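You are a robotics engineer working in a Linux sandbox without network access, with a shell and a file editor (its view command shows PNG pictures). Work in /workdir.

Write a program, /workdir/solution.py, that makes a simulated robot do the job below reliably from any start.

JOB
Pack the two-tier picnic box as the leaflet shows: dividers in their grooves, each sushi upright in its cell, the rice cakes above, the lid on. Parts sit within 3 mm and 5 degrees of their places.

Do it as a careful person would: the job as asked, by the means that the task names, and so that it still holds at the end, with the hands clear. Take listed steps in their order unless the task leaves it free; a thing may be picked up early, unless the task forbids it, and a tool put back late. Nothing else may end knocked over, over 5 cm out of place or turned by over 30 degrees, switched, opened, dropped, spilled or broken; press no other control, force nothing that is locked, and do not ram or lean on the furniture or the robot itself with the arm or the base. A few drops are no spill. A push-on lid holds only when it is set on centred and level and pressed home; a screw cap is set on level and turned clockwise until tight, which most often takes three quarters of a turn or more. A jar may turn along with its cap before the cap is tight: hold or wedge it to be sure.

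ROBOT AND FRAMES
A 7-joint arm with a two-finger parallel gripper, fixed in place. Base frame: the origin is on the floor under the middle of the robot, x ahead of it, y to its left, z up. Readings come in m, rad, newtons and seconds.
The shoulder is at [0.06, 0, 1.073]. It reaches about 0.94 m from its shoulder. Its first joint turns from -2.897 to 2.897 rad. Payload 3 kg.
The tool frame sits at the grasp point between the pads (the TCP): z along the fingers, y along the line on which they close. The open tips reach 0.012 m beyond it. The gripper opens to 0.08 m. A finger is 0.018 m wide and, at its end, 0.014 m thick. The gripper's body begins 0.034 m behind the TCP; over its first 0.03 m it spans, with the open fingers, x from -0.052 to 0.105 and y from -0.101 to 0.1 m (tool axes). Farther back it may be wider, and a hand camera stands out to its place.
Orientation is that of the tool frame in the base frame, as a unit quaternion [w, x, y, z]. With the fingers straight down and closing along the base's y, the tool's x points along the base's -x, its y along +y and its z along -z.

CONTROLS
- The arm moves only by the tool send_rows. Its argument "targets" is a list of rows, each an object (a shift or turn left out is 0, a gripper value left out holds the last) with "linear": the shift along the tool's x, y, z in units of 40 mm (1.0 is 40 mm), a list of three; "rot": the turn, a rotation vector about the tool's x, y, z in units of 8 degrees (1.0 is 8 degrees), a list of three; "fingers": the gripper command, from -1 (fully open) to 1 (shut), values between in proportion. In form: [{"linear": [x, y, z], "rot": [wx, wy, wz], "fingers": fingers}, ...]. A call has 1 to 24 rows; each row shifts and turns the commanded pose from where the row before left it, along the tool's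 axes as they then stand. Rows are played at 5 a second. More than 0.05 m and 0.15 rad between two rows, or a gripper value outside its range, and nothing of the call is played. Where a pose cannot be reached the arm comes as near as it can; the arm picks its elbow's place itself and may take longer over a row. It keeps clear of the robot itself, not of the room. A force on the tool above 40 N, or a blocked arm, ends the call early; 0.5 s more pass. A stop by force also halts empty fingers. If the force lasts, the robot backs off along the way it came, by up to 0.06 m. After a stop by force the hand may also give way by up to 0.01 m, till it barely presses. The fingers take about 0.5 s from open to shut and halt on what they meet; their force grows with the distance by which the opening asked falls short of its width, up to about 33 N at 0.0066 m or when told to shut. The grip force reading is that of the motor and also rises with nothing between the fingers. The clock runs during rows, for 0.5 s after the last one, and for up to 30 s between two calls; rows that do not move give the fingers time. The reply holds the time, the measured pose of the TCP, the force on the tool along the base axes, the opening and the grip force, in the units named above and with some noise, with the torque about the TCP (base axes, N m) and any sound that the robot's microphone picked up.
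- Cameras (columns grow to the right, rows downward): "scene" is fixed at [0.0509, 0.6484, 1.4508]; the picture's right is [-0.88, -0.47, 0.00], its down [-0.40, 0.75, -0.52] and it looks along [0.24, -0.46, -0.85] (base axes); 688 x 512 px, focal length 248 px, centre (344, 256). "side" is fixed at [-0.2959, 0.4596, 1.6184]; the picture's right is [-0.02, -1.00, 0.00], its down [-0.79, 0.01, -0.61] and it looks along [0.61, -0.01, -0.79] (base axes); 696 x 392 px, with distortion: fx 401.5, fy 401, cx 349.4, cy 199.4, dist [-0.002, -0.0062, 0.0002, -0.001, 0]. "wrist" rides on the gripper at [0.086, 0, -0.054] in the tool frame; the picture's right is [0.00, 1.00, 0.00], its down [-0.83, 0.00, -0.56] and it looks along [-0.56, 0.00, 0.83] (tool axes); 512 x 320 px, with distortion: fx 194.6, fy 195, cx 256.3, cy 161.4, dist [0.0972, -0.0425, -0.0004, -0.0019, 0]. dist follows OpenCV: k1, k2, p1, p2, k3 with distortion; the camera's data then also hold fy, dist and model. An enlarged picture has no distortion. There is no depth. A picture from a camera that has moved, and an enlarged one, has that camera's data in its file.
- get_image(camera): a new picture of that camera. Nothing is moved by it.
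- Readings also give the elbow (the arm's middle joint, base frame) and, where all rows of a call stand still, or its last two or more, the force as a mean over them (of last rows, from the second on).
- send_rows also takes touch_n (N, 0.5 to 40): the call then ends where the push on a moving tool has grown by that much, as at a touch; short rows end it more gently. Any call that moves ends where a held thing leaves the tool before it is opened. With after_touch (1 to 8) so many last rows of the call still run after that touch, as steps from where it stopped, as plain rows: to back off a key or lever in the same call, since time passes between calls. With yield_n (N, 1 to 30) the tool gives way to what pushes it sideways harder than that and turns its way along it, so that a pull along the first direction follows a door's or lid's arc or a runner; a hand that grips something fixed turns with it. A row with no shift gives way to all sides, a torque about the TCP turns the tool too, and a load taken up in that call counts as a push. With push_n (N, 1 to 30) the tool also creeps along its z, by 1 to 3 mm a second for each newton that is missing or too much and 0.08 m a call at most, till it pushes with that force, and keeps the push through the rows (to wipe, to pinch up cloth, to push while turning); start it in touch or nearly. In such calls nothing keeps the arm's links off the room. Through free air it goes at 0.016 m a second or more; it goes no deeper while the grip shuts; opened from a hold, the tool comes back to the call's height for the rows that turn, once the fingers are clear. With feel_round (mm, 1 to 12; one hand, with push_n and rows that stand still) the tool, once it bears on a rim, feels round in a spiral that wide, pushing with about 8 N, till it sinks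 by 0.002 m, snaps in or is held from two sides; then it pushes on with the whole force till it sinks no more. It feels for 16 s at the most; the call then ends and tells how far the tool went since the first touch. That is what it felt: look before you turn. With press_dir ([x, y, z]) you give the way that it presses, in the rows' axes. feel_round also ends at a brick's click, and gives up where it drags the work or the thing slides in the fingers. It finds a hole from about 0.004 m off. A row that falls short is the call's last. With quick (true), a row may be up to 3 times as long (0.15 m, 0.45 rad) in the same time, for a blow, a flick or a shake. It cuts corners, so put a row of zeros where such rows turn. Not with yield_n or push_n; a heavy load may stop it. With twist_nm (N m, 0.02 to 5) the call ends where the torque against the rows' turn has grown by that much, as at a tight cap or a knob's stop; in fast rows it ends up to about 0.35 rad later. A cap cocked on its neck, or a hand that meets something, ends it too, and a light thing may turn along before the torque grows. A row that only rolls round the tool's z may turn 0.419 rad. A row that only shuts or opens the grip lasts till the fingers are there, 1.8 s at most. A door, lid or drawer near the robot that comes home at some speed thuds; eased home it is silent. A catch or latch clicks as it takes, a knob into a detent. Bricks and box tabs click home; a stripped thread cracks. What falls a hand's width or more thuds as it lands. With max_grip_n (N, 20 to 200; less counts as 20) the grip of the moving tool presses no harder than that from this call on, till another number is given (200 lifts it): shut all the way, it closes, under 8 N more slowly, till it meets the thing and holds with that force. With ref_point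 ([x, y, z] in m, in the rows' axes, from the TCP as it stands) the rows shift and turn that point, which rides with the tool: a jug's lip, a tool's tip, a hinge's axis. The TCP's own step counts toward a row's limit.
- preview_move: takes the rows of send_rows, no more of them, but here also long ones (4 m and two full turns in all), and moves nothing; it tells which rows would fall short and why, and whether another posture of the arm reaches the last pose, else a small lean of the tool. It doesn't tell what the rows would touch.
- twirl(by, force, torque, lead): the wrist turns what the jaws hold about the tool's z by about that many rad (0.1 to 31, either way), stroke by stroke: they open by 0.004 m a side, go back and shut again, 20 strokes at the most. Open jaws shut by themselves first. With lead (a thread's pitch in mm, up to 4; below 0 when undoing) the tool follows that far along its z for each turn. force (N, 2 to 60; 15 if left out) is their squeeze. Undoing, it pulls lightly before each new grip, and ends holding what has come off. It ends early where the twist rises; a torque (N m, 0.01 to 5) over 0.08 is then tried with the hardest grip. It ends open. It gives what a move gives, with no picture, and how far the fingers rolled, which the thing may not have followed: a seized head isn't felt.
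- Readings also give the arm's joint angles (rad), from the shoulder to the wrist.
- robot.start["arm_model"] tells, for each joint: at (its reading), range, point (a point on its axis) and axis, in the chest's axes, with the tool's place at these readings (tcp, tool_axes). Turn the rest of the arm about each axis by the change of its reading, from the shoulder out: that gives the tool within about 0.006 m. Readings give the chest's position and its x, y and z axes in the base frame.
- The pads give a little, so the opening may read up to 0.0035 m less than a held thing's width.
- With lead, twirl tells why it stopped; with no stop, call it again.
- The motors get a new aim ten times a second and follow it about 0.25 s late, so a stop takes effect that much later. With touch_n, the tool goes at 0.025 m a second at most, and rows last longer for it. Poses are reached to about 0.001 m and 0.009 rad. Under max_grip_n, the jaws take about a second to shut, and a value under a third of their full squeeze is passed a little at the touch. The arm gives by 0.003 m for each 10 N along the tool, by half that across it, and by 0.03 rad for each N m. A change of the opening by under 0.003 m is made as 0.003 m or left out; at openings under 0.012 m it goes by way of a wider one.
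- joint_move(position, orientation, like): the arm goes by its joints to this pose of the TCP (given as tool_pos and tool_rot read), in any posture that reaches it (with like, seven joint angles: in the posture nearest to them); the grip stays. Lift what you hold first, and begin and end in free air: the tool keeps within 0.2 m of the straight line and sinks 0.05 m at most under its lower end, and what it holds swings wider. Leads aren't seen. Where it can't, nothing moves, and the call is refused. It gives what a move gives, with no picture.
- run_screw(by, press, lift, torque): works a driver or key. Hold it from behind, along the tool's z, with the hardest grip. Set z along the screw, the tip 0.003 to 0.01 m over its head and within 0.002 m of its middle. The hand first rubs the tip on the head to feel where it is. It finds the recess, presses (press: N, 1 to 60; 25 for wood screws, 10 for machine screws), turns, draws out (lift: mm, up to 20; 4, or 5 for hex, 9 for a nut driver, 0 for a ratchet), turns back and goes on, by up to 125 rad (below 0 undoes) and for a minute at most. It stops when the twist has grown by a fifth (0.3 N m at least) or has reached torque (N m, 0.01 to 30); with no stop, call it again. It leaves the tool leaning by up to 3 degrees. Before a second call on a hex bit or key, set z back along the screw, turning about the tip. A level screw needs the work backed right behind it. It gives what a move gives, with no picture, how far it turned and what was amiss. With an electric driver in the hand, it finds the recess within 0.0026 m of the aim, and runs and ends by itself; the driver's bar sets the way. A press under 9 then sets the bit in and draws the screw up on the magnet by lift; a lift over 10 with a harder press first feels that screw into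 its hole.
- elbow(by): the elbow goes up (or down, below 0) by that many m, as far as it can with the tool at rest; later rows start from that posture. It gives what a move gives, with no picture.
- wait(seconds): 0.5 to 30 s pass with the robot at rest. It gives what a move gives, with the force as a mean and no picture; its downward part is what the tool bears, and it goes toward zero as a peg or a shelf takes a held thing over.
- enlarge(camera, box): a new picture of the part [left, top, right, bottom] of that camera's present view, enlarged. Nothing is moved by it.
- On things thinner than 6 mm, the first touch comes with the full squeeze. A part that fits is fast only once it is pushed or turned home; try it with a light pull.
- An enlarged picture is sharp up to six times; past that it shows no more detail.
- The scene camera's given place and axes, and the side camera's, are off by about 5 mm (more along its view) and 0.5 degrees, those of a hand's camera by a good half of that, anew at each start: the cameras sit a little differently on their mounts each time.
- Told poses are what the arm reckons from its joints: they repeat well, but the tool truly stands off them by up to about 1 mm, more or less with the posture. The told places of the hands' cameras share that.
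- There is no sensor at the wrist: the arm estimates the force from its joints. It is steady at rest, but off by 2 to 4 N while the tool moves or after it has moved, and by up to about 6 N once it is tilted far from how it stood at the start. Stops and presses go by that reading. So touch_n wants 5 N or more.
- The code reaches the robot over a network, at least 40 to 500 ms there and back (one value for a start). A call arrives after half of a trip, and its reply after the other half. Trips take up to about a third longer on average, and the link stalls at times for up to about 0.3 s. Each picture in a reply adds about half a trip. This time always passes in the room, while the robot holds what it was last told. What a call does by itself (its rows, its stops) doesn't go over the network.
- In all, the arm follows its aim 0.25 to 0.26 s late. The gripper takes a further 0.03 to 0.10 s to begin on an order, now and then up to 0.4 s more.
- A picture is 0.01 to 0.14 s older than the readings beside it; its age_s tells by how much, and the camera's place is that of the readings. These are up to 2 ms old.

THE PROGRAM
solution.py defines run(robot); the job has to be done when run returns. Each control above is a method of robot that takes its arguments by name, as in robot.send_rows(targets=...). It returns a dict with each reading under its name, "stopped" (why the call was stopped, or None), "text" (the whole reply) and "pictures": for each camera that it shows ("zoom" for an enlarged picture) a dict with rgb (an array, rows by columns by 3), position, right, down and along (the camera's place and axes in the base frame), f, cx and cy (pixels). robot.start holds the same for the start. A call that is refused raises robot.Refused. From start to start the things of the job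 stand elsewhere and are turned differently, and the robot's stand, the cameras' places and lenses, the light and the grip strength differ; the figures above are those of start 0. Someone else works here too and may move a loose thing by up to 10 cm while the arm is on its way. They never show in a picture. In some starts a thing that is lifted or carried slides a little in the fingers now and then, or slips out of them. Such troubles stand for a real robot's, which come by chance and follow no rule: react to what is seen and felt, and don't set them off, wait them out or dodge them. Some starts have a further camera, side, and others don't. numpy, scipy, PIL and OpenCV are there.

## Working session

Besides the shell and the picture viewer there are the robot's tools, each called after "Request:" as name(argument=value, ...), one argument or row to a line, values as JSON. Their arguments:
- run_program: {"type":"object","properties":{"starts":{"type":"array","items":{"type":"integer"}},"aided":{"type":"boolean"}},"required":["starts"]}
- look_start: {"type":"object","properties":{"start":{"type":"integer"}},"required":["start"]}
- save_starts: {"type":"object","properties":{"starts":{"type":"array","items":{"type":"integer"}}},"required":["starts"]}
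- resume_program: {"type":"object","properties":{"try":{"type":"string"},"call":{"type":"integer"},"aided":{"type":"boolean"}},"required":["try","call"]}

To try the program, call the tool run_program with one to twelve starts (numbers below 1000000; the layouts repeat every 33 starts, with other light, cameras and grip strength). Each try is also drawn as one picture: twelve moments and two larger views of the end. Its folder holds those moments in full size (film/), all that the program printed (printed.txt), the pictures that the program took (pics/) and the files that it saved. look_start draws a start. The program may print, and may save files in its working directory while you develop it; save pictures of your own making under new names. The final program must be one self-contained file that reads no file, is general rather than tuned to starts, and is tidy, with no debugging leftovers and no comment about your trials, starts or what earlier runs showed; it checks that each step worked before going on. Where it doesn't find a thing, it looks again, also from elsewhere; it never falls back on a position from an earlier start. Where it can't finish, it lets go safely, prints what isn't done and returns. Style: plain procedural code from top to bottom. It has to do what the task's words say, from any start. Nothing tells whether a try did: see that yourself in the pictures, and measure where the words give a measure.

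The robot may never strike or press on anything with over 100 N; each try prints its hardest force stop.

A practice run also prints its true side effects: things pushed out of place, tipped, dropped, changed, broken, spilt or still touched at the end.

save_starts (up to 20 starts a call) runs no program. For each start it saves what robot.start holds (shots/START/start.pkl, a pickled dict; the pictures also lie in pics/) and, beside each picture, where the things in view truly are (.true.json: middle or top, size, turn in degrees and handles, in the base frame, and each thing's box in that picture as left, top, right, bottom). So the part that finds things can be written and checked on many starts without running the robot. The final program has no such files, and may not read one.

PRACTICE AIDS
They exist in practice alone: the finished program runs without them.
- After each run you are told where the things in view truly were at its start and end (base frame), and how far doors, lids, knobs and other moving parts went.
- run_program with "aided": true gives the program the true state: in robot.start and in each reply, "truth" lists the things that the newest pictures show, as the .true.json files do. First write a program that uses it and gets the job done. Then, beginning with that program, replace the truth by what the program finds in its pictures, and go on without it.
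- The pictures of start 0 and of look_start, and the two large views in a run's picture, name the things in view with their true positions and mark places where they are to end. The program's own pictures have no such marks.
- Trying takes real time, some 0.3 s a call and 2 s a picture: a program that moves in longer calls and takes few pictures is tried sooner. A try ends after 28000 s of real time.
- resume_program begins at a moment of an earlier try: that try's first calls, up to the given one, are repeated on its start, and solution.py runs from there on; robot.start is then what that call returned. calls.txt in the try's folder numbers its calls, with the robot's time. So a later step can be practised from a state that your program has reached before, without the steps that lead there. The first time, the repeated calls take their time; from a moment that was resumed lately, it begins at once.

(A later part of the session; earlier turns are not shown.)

```bash
cd /workdir && awk '/c11[2-9][0-9] p|c1[23][0-9][0-9] p/' runs/039_start77/log.txt | cut -c1-165 | grep -v "TROUBLE\|locate" | sed 's/; the commanded pose is now the measured one//' | head -48
```

```text
[1556.9 c1124 p301]    fit refit upper share 0.99 d[0.1 0.1 0. ] r[-0.  0. -0.] ERR[-0.8 -0.1  0.6] tilt0 dyaw0.3
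[1556.9 c1125 p302]    fit inspect green share 0.70 d[-0.8  0.8  0. ] r[ 0. -0. -0.] 
[1556.9 c1125 p302]   inspect -> [-1.1 -0.1  0. ] y45.7 t0.0 share 0.70 (0.1s)
[1556.9 c1125 p302]  pack ==================== ('lid', 'upper', 0, 0, 47, 0)
[1564.1 c1129 p304]    fit examine lid share 0.71 d[-0.1 -1.6 -0. ] r[ 0.  -0.   0.2] ERR[-0.8 -0.7  0.7] tilt0 dyaw-0.0
[1564.1 c1129 p304]   plan -> 1.5 lean 6 at [-0.  -0.5 24. ] worldlean 6 (0.0s)
[1568.6 c1131 p305]    fit pick lid share 0.99 d[-0.  0.  0.] r[-0.  0. -0.] ERR[-0.8 -0.7  0.7] tilt0 dyaw-0.0
[1568.6 c1131 p305]    fit pick lid share 0.68 d[-0.1  0.1 -0. ] r[-0.  0.  0.] ERR[-0.8 -0.6  0.7] tilt0 dyaw0.0
[1575.8 c1137 p306]    fit check_grip lid share 0.82 d[ 1.2  1.4 -1. ] r[-0.7  0.5  0.8] ERR[ 0.8 -0.3  0.5] tilt0 dyaw0.8
[1575.8 c1137 p306]   pick -> opening 60.0 squeeze 23.9 (0.1s)
[1581.0 c1139 p307]    fit refit upper share 0.00 d[0. 0. 0.] r[0. 0. 0.] ERR[-0.8 -0.1  0.6] tilt0 dyaw0.3
[1581.0 c1140 p308]    search -> False (0.5s)
[1633.1 c1168 p321]     STOP send_rows 16 {} stopped in row 14: the held thing left the tool F [-1.1  0.3  2.9]
[1633.1 c1168 p321]     SOUND heard: thud
[1633.1 c1168 p321]     drop_held lid
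[1659.6 c1180 p326]   fit_freely -> lid 0.80 [379.4 601.4 747.6] y-60.7 t4.8 ERR[-0.8  0.3 -0.5] tilt5 dyaw0.3 (2.0s)
[1659.6 c1180 p326]  seek -> lid t5 table z19 (3.7s)
[1659.6 c1180 p326]  landed -> False (0.0s)
[1659.6 c1180 p326]  plan -> 1.2 lean 12 at [-1.   0.  23.9] worldlean 12 (0.0s)
[1671.2 c1186 p327]   fit check_grip lid share 0.90 d[ 0.2 -0.7  0.8] r[0.3 0.5 0. ] ERR[-1.5  1.8 -0.1] tilt5 dyaw0.2
[1671.2 c1186 p327]  pick -> opening 13.9 squeeze 24.5 (0.1s)
[1671.2 c1186 p327]  put_away 
[1674.0 c1188 p328]    fit check_grip lid share 0.78 d[ 0.3 -0.  -0. ] r[-0.  -0.  -0.1] ERR[-2.4  1.4  0.1] tilt0 dyaw-0.4
[1682.8 c1192 p328]    STOP send_rows 12 {'touch_n': 10} stopped in row 12: the force on the tool changed by as much as was asked; the commanded pose now lies on the
[1682.8 c1192 p328]    let_go lid rel lower [-243.9   32.8   -3. ] y-174.1 t0.2 F[-0.9  0.5  3.4] open 13.9 sq 24.3
[1687.0 c1195 p328]  pack ==================== ('lid', 'upper', 0, 0, 47, 0)
[1694.9 c1199 p330]    fit examine lid share 0.76 d[ 0.5 -0.5 -0. ] r[ 0.  -0.   0.2] ERR[-0.7 -0.3  0.7] tilt0 dyaw0.2
[1694.9 c1199 p330]   plan -> 1.3 lean 6 at [-0.5  0.  24. ] worldlean 6 (0.0s)
[1702.3 c1202 p331]    fit pick lid share 0.98 d[-0. -0. -0.] r[-0.  0. -0.] ERR[-0.7 -0.3  0.7] tilt0 dyaw0.2
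[1702.3 c1202 p331]    fit pick lid share 0.77 d[-0. -0. -0.] r[-0.  0. -0.] ERR[-0.7 -0.3  0.7] tilt0 dyaw0.2
[1710.7 c1210 p332]    fit check_grip lid share 0.94 d[-0.1  0.2 -0.8] r[ 0.1  0.4 -0.1] ERR[-1.2  0.9  0.4] tilt0 dyaw0.2
[1710.7 c1210 p332]   pick -> opening 13.9 squeeze 24.0 (0.2s)
[1716.1 c1212 p333]    fit refit upper share 0.00 d[0. 0. 0.] r[0. 0. 0.] ERR[-1.8  0.9  0.6] tilt0 dyaw-0.7
[1716.1 c1213 p334]    search -> False (1.0s)
[1739.9 c1225 p339]     POSTURE elbow [ 0.6 -0.1  1.   2.2  0.1  1.  -0. ] [ 0.6 -0.1  1.   2.2  0.1  1.  -0. ]
[1774.7 c1246 p349]     POSTURE elbow [ 0.8  0.5  0.8  1.6 -0.4  1.2  0.2] [ 1.   0.4  0.7  1.6 -0.3  1.2  0.2]
[1782.4 c1249 p350]    fit refit upper share 0.00 d[0. 0. 0.] r[0. 0. 0.] ERR[-1.8  0.9  0.6] tilt0 dyaw-0.7
[1782.4 c1250 p351]    search -> False (1.0s)
[1806.2 c1262 p356]     POSTURE elbow [ 0.6 -0.1  0.9  2.2  0.   1.  -0. ] [ 0.6 -0.1  0.9  2.2  0.   1.  -0. ]
[1847.5 c1285 p367]    fit refit upper share 0.00 d[0. 0. 0.] r[0. 0. 0.] ERR[-1.8  0.9  0.6] tilt0 dyaw-0.7
[1847.5 c1286 p368]    search -> False (1.1s)
[1871.5 c1298 p373]     POSTURE elbow [ 0.4 -0.1  1.1  2.2  0.1  1.  -0.1] [ 0.4 -0.1  1.1  2.2  0.1  1.  -0.1]
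[1886.8 c1309 p378]     STOP send_rows 14 {} stopped in row 4: the held thing left the tool F [-3.  -0.5  2.6]
[1886.8 c1309 p378]     SOUND heard: thud
[1886.8 c1309 p378]     drop_held lid
[1948.3 c1338 p391]    POSTURE elbow [-0.1  0.1  1.   2.2 -0.1  0.9  1.5] [-0.1  0.1  1.   2.2 -0.1  0.9  1.5]
[1958.3 c1342 p392]    POSTURE elbow [-0.4  0.7  1.4  2.  -0.8  1.2 -2.3] [ 0.1  0.3  0.7  2.  -0.2  1.  -2.7]
[1968.8 c1347 p394]    POSTURE elbow [ 0.5 -0.   0.8  2.3  0.   0.9  0. ] [ 0.5 -0.   0.8  2.3  0.   0.9  0. ]
```

```bash
cd /workdir && cat dev/vr.py | head -30; python3 dev/vr.py 039_start77 3 x0.9 134 135 136 307 333 350
```

```text
# vr.py run cols [x0.7] [nodraw] picnumbers...  : draw recorded fits
import sys; sys.path.insert(0,'/workdir/dev')
from off import *
import glob as _g
R=load_recs(sys.argv[1]); ims=[]; k=1.0; dr=True
F=[f for f in sorted(_g.glob(f'/workdir/runs/{sys.argv[1]}/pics/*.png'),key=lambda f:int(f.split('/')[-1].split('_')[0])) if '/000_' not in f]
for a in sys.argv[3:]:
    if a[0]=='x': k=float(a[1:]); continue
    if a in('nodraw','draw'): dr=a=='draw'; continue
    hit=[(r,i) for r in R for i,q in enumerate(r['pics']) if q['n']==int(a)]
    if hit:
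        own=[h for h in hit if h[0]['pics'][-1]['n']==int(a)]; r,i=own[-1] if own else hit[0]
        p=pics_of(r)[i]; im=show(p,k)
        if dr: draw(im,p,model(r['kind']),r['place'],k)
        ims.append(caption(im,f"{a} {r['tag']} {r['kind']} {r['share']:.2f}"))
    else:
        ims.append(caption(cv2.resize(np.clip(cv2.imread(F[int(a)-1])*R[-1]['gains'][::-1]*150,0,255).astype(np.uint8),None,fx=k,fy=k),a))
sheet(ims,int(sys.argv[2]))
```

View /workdir/tmp/m.png

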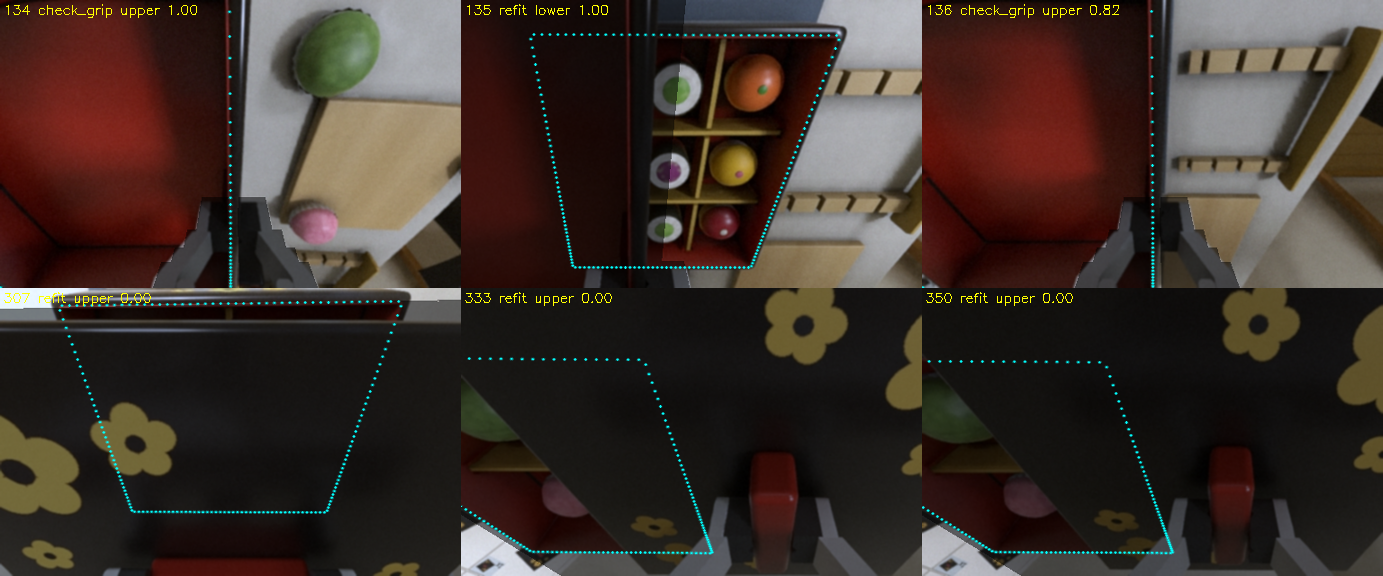

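```bash
cd /workdir && sed -n 40,92p dev/p2.py; sed -n 152,271p dev/p2.py; sed -n 1,75p dev/p3.py
```

```text
def develop(raw, gains, on_hand):
    rgb = cv2.GaussianBlur((raw['rgb'] * gains).astype(np.float32), (0, 0), 0.7)
    picture = SimpleNamespace(
        rgb=rgb, hsv=cv2.cvtColor(rgb, cv2.COLOR_RGB2HSV), told=told_pose(raw), on_hand=on_hand,
        focal=np.array([raw['f'], raw.get('fy', raw['f'])]), centre=np.array([raw['cx'], raw['cy']]) - 0.5,
        dist=np.array(raw.get('dist', np.zeros(5)), float), size=np.array(rgb.shape[1::-1]),
        tool=now.tool, opening=now.opening, open_view=np.ones(rgb.shape[:2], np.uint8), maps={})
    if on_hand:
        mask_fingers(picture, now.tool)
    return picture


def mask_fingers(picture, tool):
    for side, (low, high) in product((1, -1), hand_boxes(now.opening)[:4]):
        cover(picture, apply(tool, corners(low, high) * [1, side, 1]), picture.open_view, 0)


def corners(low, high):
    return np.array([[x, y, z] for x in (low[0], high[0]) for y in (low[1], high[1]) for z in (low[2], high[2])])


def camera(picture):
    return picture.told @ now.correction if picture.on_hand else picture.told


def project(picture, points, eye=None):
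    """Pixel places and depths of points."""
    local = apply(inverse(camera(picture) if eye is None else eye), points)
    depth = np.maximum(local[..., 2], 1e-3)
    x, y = local[..., 0] / depth, local[..., 1] / depth
    k1, k2, p1, p2, k3 = picture.dist
    r2 = np.minimum(x * x + y * y, 2.6)
    gain = 1 + r2 * (k1 + r2 * (k2 + r2 * k3))
    if p1 or p2:
        x, y = np.clip(x, -3, 3), np.clip(y, -3, 3)
    flat = np.stack([x * gain + 2 * p1 * x * y + p2 * (r2 + 2 * x * x),
                     y * gain + 2 * p2 * x * y + p1 * (r2 + 2 * y * y)], -1)
    return flat * picture.focal + picture.centre, depth


def rays(picture, spots):
    flat = (np.asarray(spots, float).reshape(-1, 1, 2) - picture.centre) / picture.focal
    flat = cv2.undistortPoints(flat, np.eye(3), picture.dist).reshape(-1, 2)
    return unit(np.c_[flat, np.ones(len(flat))] @ camera(picture)[:3, :3].T)


def onto_level(picture, spots, height):
    """Where the rays through these pixels meet a level plane."""
    origin, ways = camera(picture)[:3, 3], rays(picture, spots)
    return origin + ways * (height - origin[2]) / np.minimum(ways[:, 2:], -0.05)


def cover(picture, points, mask, value):

# ---------------------------------------------------------------- fitting models to edges

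def edge(start, end, colour, spacing=4 * MM):
    """A straight model edge; seen from the camera, the colour lies to its left."""
    start, end = np.asarray(start, float), np.asarray(end, float)
    count = max(2, round(length(end - start) / spacing))
    shares = (np.arange(count)[:, None] + 0.5) / count
    return start + shares * (end - start), np.tile(unit(end - start), (count, 1)), colour


def circle(radius, height, colour=None, count=40):
    angles = np.arange(count) * 2 * np.pi / count
    c, s = np.cos(angles), np.sin(angles)
    return np.c_[radius * c, radius * s, np.full(count, height)], np.c_[-s, c, 0 * c], colour


def rectangle(half, height, colour, spacing=4 * MM):
    ring = [[half[0] * x, half[1] * y, height] for x, y in ((1, -1), (1, 1), (-1, 1), (-1, -1))]
    return [edge(ring[i - 1], ring[i], colour, spacing) for i in range(4)]


def silhouette(body, eye, colour, spacing=2 * MM):
    """The outline of a convex body, given by points, as seen from the eye."""
    view = turn(shortest_turn(body.mean(0) - eye, UP))
    local = (body - eye) @ view.T
    flat = (local[:, :2] / np.maximum(local[:, 2:], 1e-3)).astype(np.float32)
    ring = body[cv2.convexHull(flat, clockwise=True, returnPoints=False)[:, 0]]
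    ring = np.vstack([ring, ring[:1]])
    walked = np.r_[0, np.cumsum(np.linalg.norm(np.diff(ring, axis=0), axis=1))]
    stops = np.arange(spacing / 2, walked[-1], spacing)
    behind, points, ahead = (np.column_stack([np.interp(stops + step, walked, axis) for axis in ring.T])
                             for step in (-0.2 * MM, 0, 0.2 * MM))
    return points, unit(ahead - behind), colour


def part(edges, chosen):
    return edges[0][chosen], edges[1][chosen], edges[2]


def trace(picture, points, tangents, colour, reach):
    """Search across model edges for where a colour begins.

    Returns the places found, the unit normals, which of them count, and which could be seen at all."""
    spots, depth = project(picture, points)
    along = unit(project(picture, points + 0.2 * MM * tangents)[0] - spots)
    inward = along[:, ::-1] * [1, -1]
    width = np.clip(reach * picture.focal[0] / np.median(depth), 2, 70)
    steps = np.arange(-np.ceil(width) - 3, np.ceil(width) + 3.1, 0.5)
    grid = (spots[:, None, None] + steps[None, :, None, None] * inward[:, None, None]
            + np.array([-1.5, 0, 1.5])[None, None, :, None] * along[:, None, None])
    profile = sample(likeness(picture, colour), grid).mean(2)
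    shown = minimum_filter1d(sample(picture.open_view, grid[:, :, 1]), 11, axis=1) > 0
    rise = (gaussian_filter1d(profile, 2.0, axis=1, order=1) * shown)[:, 4:-4]
    before, peak, after, steps = rise[:, :-2], rise[:, 1:-1], rise[:, 2:], steps[5:-5]
    merit = peak * (peak >= np.maximum(before, after)) * (1 - 0.4 * (steps / width) ** 2)
    best = np.arange(len(points)), merit.argmax(1)
    offset = steps + 0.25 * (before - after) / np.minimum(before - 2 * peak + after, -1e-9)
    good, visible = merit[best] > 0.016, shown[:, len(shown[0]) // 2]
    return spots + np.where(good, offset[best], 0)[:, None] * inward, inward, good & visible, visible


def pad_edges(picture):
    """The outline of the dark finger pads, in the base frame."""
    gap, edges = picture.opening / 2 / MM, []
    for side in (1, -1):
        left, right = sorted([side * (gap + 2), side * (gap + 8)])
        flank = [[8.45, side * (gap + 9.55), -4], [8.45, side * (gap + 9.55), 7]][::side]
        for ends in ([[8.45, right, 9.65], [8.45, left, 9.65]], [[-8.45, left, -5.6], [-8.45, right, -5.6]], flank):
            edges.append(edge(*apply(picture.tool, np.array(ends) * MM), 'darkness', 0.25 * MM))
    return edges


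def match_edges(picture, edges, place, reach):
    """Trace a model's edges. Returns the matches, and how many points could be seen at all."""
    matches, possible = [], 0
    for colour in {colour for points, _, colour in edges if len(points)}:
        points, tangents = (np.vstack([e[i] for e in edges if e[2] == colour]) for i in (0, 1))
        found, inward, good, visible = trace(picture, apply(place, points), tangents @ place[:3, :3].T, colour, reach)
        matches.append((picture, points[good], found[good], inward[good]))
        possible += visible.sum()
    return matches, possible


def fit(pictures, model, start, spread, reaches, pads=()):
    """Move a model from a starting pose till its edges lie on those in the pictures.

    model(eye) lists the edges as seen from a place in the model's own frame; spread says how far each
    of the pose's six numbers may stray. With pictures of the finger pads, the camera's seat on the hand
    is fitted too. Returns the pose and the share of the edges that match."""
    spread = np.maximum(np.r_[spread, [4 * MM] * 3 + [0.6 * DEG] * 3 if pads else []], 1e-7)
    change, correction, share = np.zeros(len(spread)), now.correction, 0.0

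    def errors(change):
        place, parts = nudged(start, change), []
        for picture, points, found, inward in matches:
            eye = picture.told @ nudged(correction, change[6:]) if pads else None
            fixed = any(picture is other for other in pads)
            spots, depth = project(picture, points if fixed else apply(place, points), eye)
            parts.append(np.sum((spots - found) * inward, 1) * depth / picture.focal[0])
        return np.concatenate(parts)

    for reach in reaches:
        place = nudged(start, change)
        traced = [match_edges(picture, model(apply(inverse(place), camera(picture)[:3, 3])), place, reach)
                  for picture in pictures]
        traced += [match_edges(picture, pad_edges(picture), np.eye(4), min(reach, 5 * MM)) for picture in pads]
        matches = [match for found, _ in traced for match in found]
        if sum(len(match[1]) for match in matches) < 8:
            return place, 0.0
        for _ in range(3):
            error = errors(change)
            slopes = np.column_stack([(errors(change + 1e-5 * step) - error) / 1e-5 for step in np.eye(len(change))])
            weights = 1 / (1 + (error / max(reach / 4, 0.3 * MM)) ** 2) / MM ** 2
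            change = change - np.linalg.solve(slopes.T @ (weights[:, None] * slopes) + np.diag(spread ** -2),
                                              slopes.T @ (weights * error) + change / spread ** 2)
        if pads:
            now.correction = nudged(correction, change[6:])
        share = np.sum(np.abs(errors(change)) < max(reaches[-1] / 2, 0.7 * MM)) / sum(count for _, count in traced)
    return nudged(start, change), share


# ---------------------------------------------------------------- the tiers

TIER_HALF, TIER_INNER_HALF = np.array([95, 83]) * MM, np.array([90, 78]) * MM
TIER_RED_HALF = np.array([90.7, 78.95]) * MM
TIER_HEIGHT, TIER_RED_TOP, TIER_FLOOR, TIER_PITCH = 50 * MM, 49.5 * MM, 8 * MM, 47 * MM
RIB_TOP, LONG_GROOVE, SHORT_GROOVE = 32 * MM, 26 * MM, 30 * MM
LEVEL = np.array([30 * MM, 30 * MM, 30 * MM, 0, 0, 20 * DEG])


def tier_edges(eye):
    return rectangle(TIER_RED_HALF, TIER_RED_TOP, 'redness')


def spot_tiers(picture):
    """Rough poses of open tiers: red level rectangles, their distance told by their size."""
    origin, places = camera(picture)[:3, 3], []
    mask = cv2.morphologyEx((likeness(picture, 'red') > 0.5).astype(np.uint8), cv2.MORPH_OPEN, np.ones((3, 3)))
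    for outline, whole in blobs(picture, mask, 300):
        flat = (onto_level(picture, outline, origin[2] - 1) - origin)[:, :2].astype(np.float32)
        middle, sides, angle = cv2.minAreaRect(flat)
        scale = np.sqrt(4 * TIER_RED_HALF.prod() / (sides[0] * sides[1]))
        filled = cv2.contourArea(flat) / (sides[0] * sides[1])
        if filled > 0.85 and 1.04 < max(sides) / min(sides) < 1.28 and scale < 1.1:
            foot = origin + scale * np.r_[middle, -1] - TIER_RED_TOP * UP
            place = pose(foot, spin(angle * DEG + (sides[1] > sides[0]) * np.pi / 2))
            place, share = fit([picture], tier_edges, place, LEVEL, np.array([8, 4, 2]) * MM * max(1, scale / 0.3))
            if share > 0.7:
                places.append(place)
    return places


def grooves(picture, place):
    """Above zero where the walls of a tier show the lower tier's grooves rather than the upper's."""
    eye, contrasts = apply(inverse(place), camera(picture)[:3, 3]), {True: [], False: []}
    for axis, side in ((0, 1), (0, -1), (1, 1), (1, -1)):
        if side * eye[axis] < TIER_INNER_HALF[axis] - 0.04:
            for along in np.array([-1, 0, 1]) * (LONG_GROOVE, SHORT_GROOVE)[axis]:
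                points = np.full((25, 3), 24 * MM)
                points[:, axis] = side * (TIER_INNER_HALF[axis] - MM)
                points[:, 1 - axis] = along + np.linspace(-9, 9, 25) * MM
                points = apply(place, points)
                if in_view(picture, points).all():
                    shade = np.log(sample(picture.rgb[..., 0], project(picture, points)[0]) + 0.05)
                    contrasts[bool(along)].append(np.ptp(shade - gaussian_filter1d(shade, 6)))
    return np.mean(contrasts[True] or [0]) - np.mean(contrasts[False] or [0])


# ---------------------------------------------------------------- the lid, the dividers and the leaflet

LID_TOP, HANDLE_TOP = 10 * MM, 28 * MM
HANDLE_HALF = np.array([30, 7]) * MM
DIVIDER_LENGTH = {'long': 179 * MM, 'short': 155 * MM, 'plain': 155 * MM}
DIVIDER_HEIGHT, DIVIDER_THICKNESS, RACK_FLOOR = 23.6 * MM, 3.5 * MM, 4 * MM
LEAFLET_SIZE = np.array([420, 297]) * MM


def slab(half, low, high):
    return corners([*-np.asarray(half), low], [*half, high])


def bevelled(half, low, high, cut):
    return np.vstack([slab(half, low, high - cut), slab(half - cut, low, high)])


def lid_edges(eye):
    return [silhouette(bevelled(TIER_HALF - 0.5 * MM, 4.7 * MM, LID_TOP, 2.2 * MM), eye, 'darkness', 4 * MM),
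            silhouette(bevelled(HANDLE_HALF, 10.7 * MM, HANDLE_TOP, 1.5 * MM), eye, 'redness', 1.5 * MM)]


def spot_lids(picture, foot):
    """Poses of lids that stand at this height: a red handle on a dark plate."""
    places = []
    for outline, whole in blobs(picture, likeness(picture, 'red') > 0.5, 25):
```

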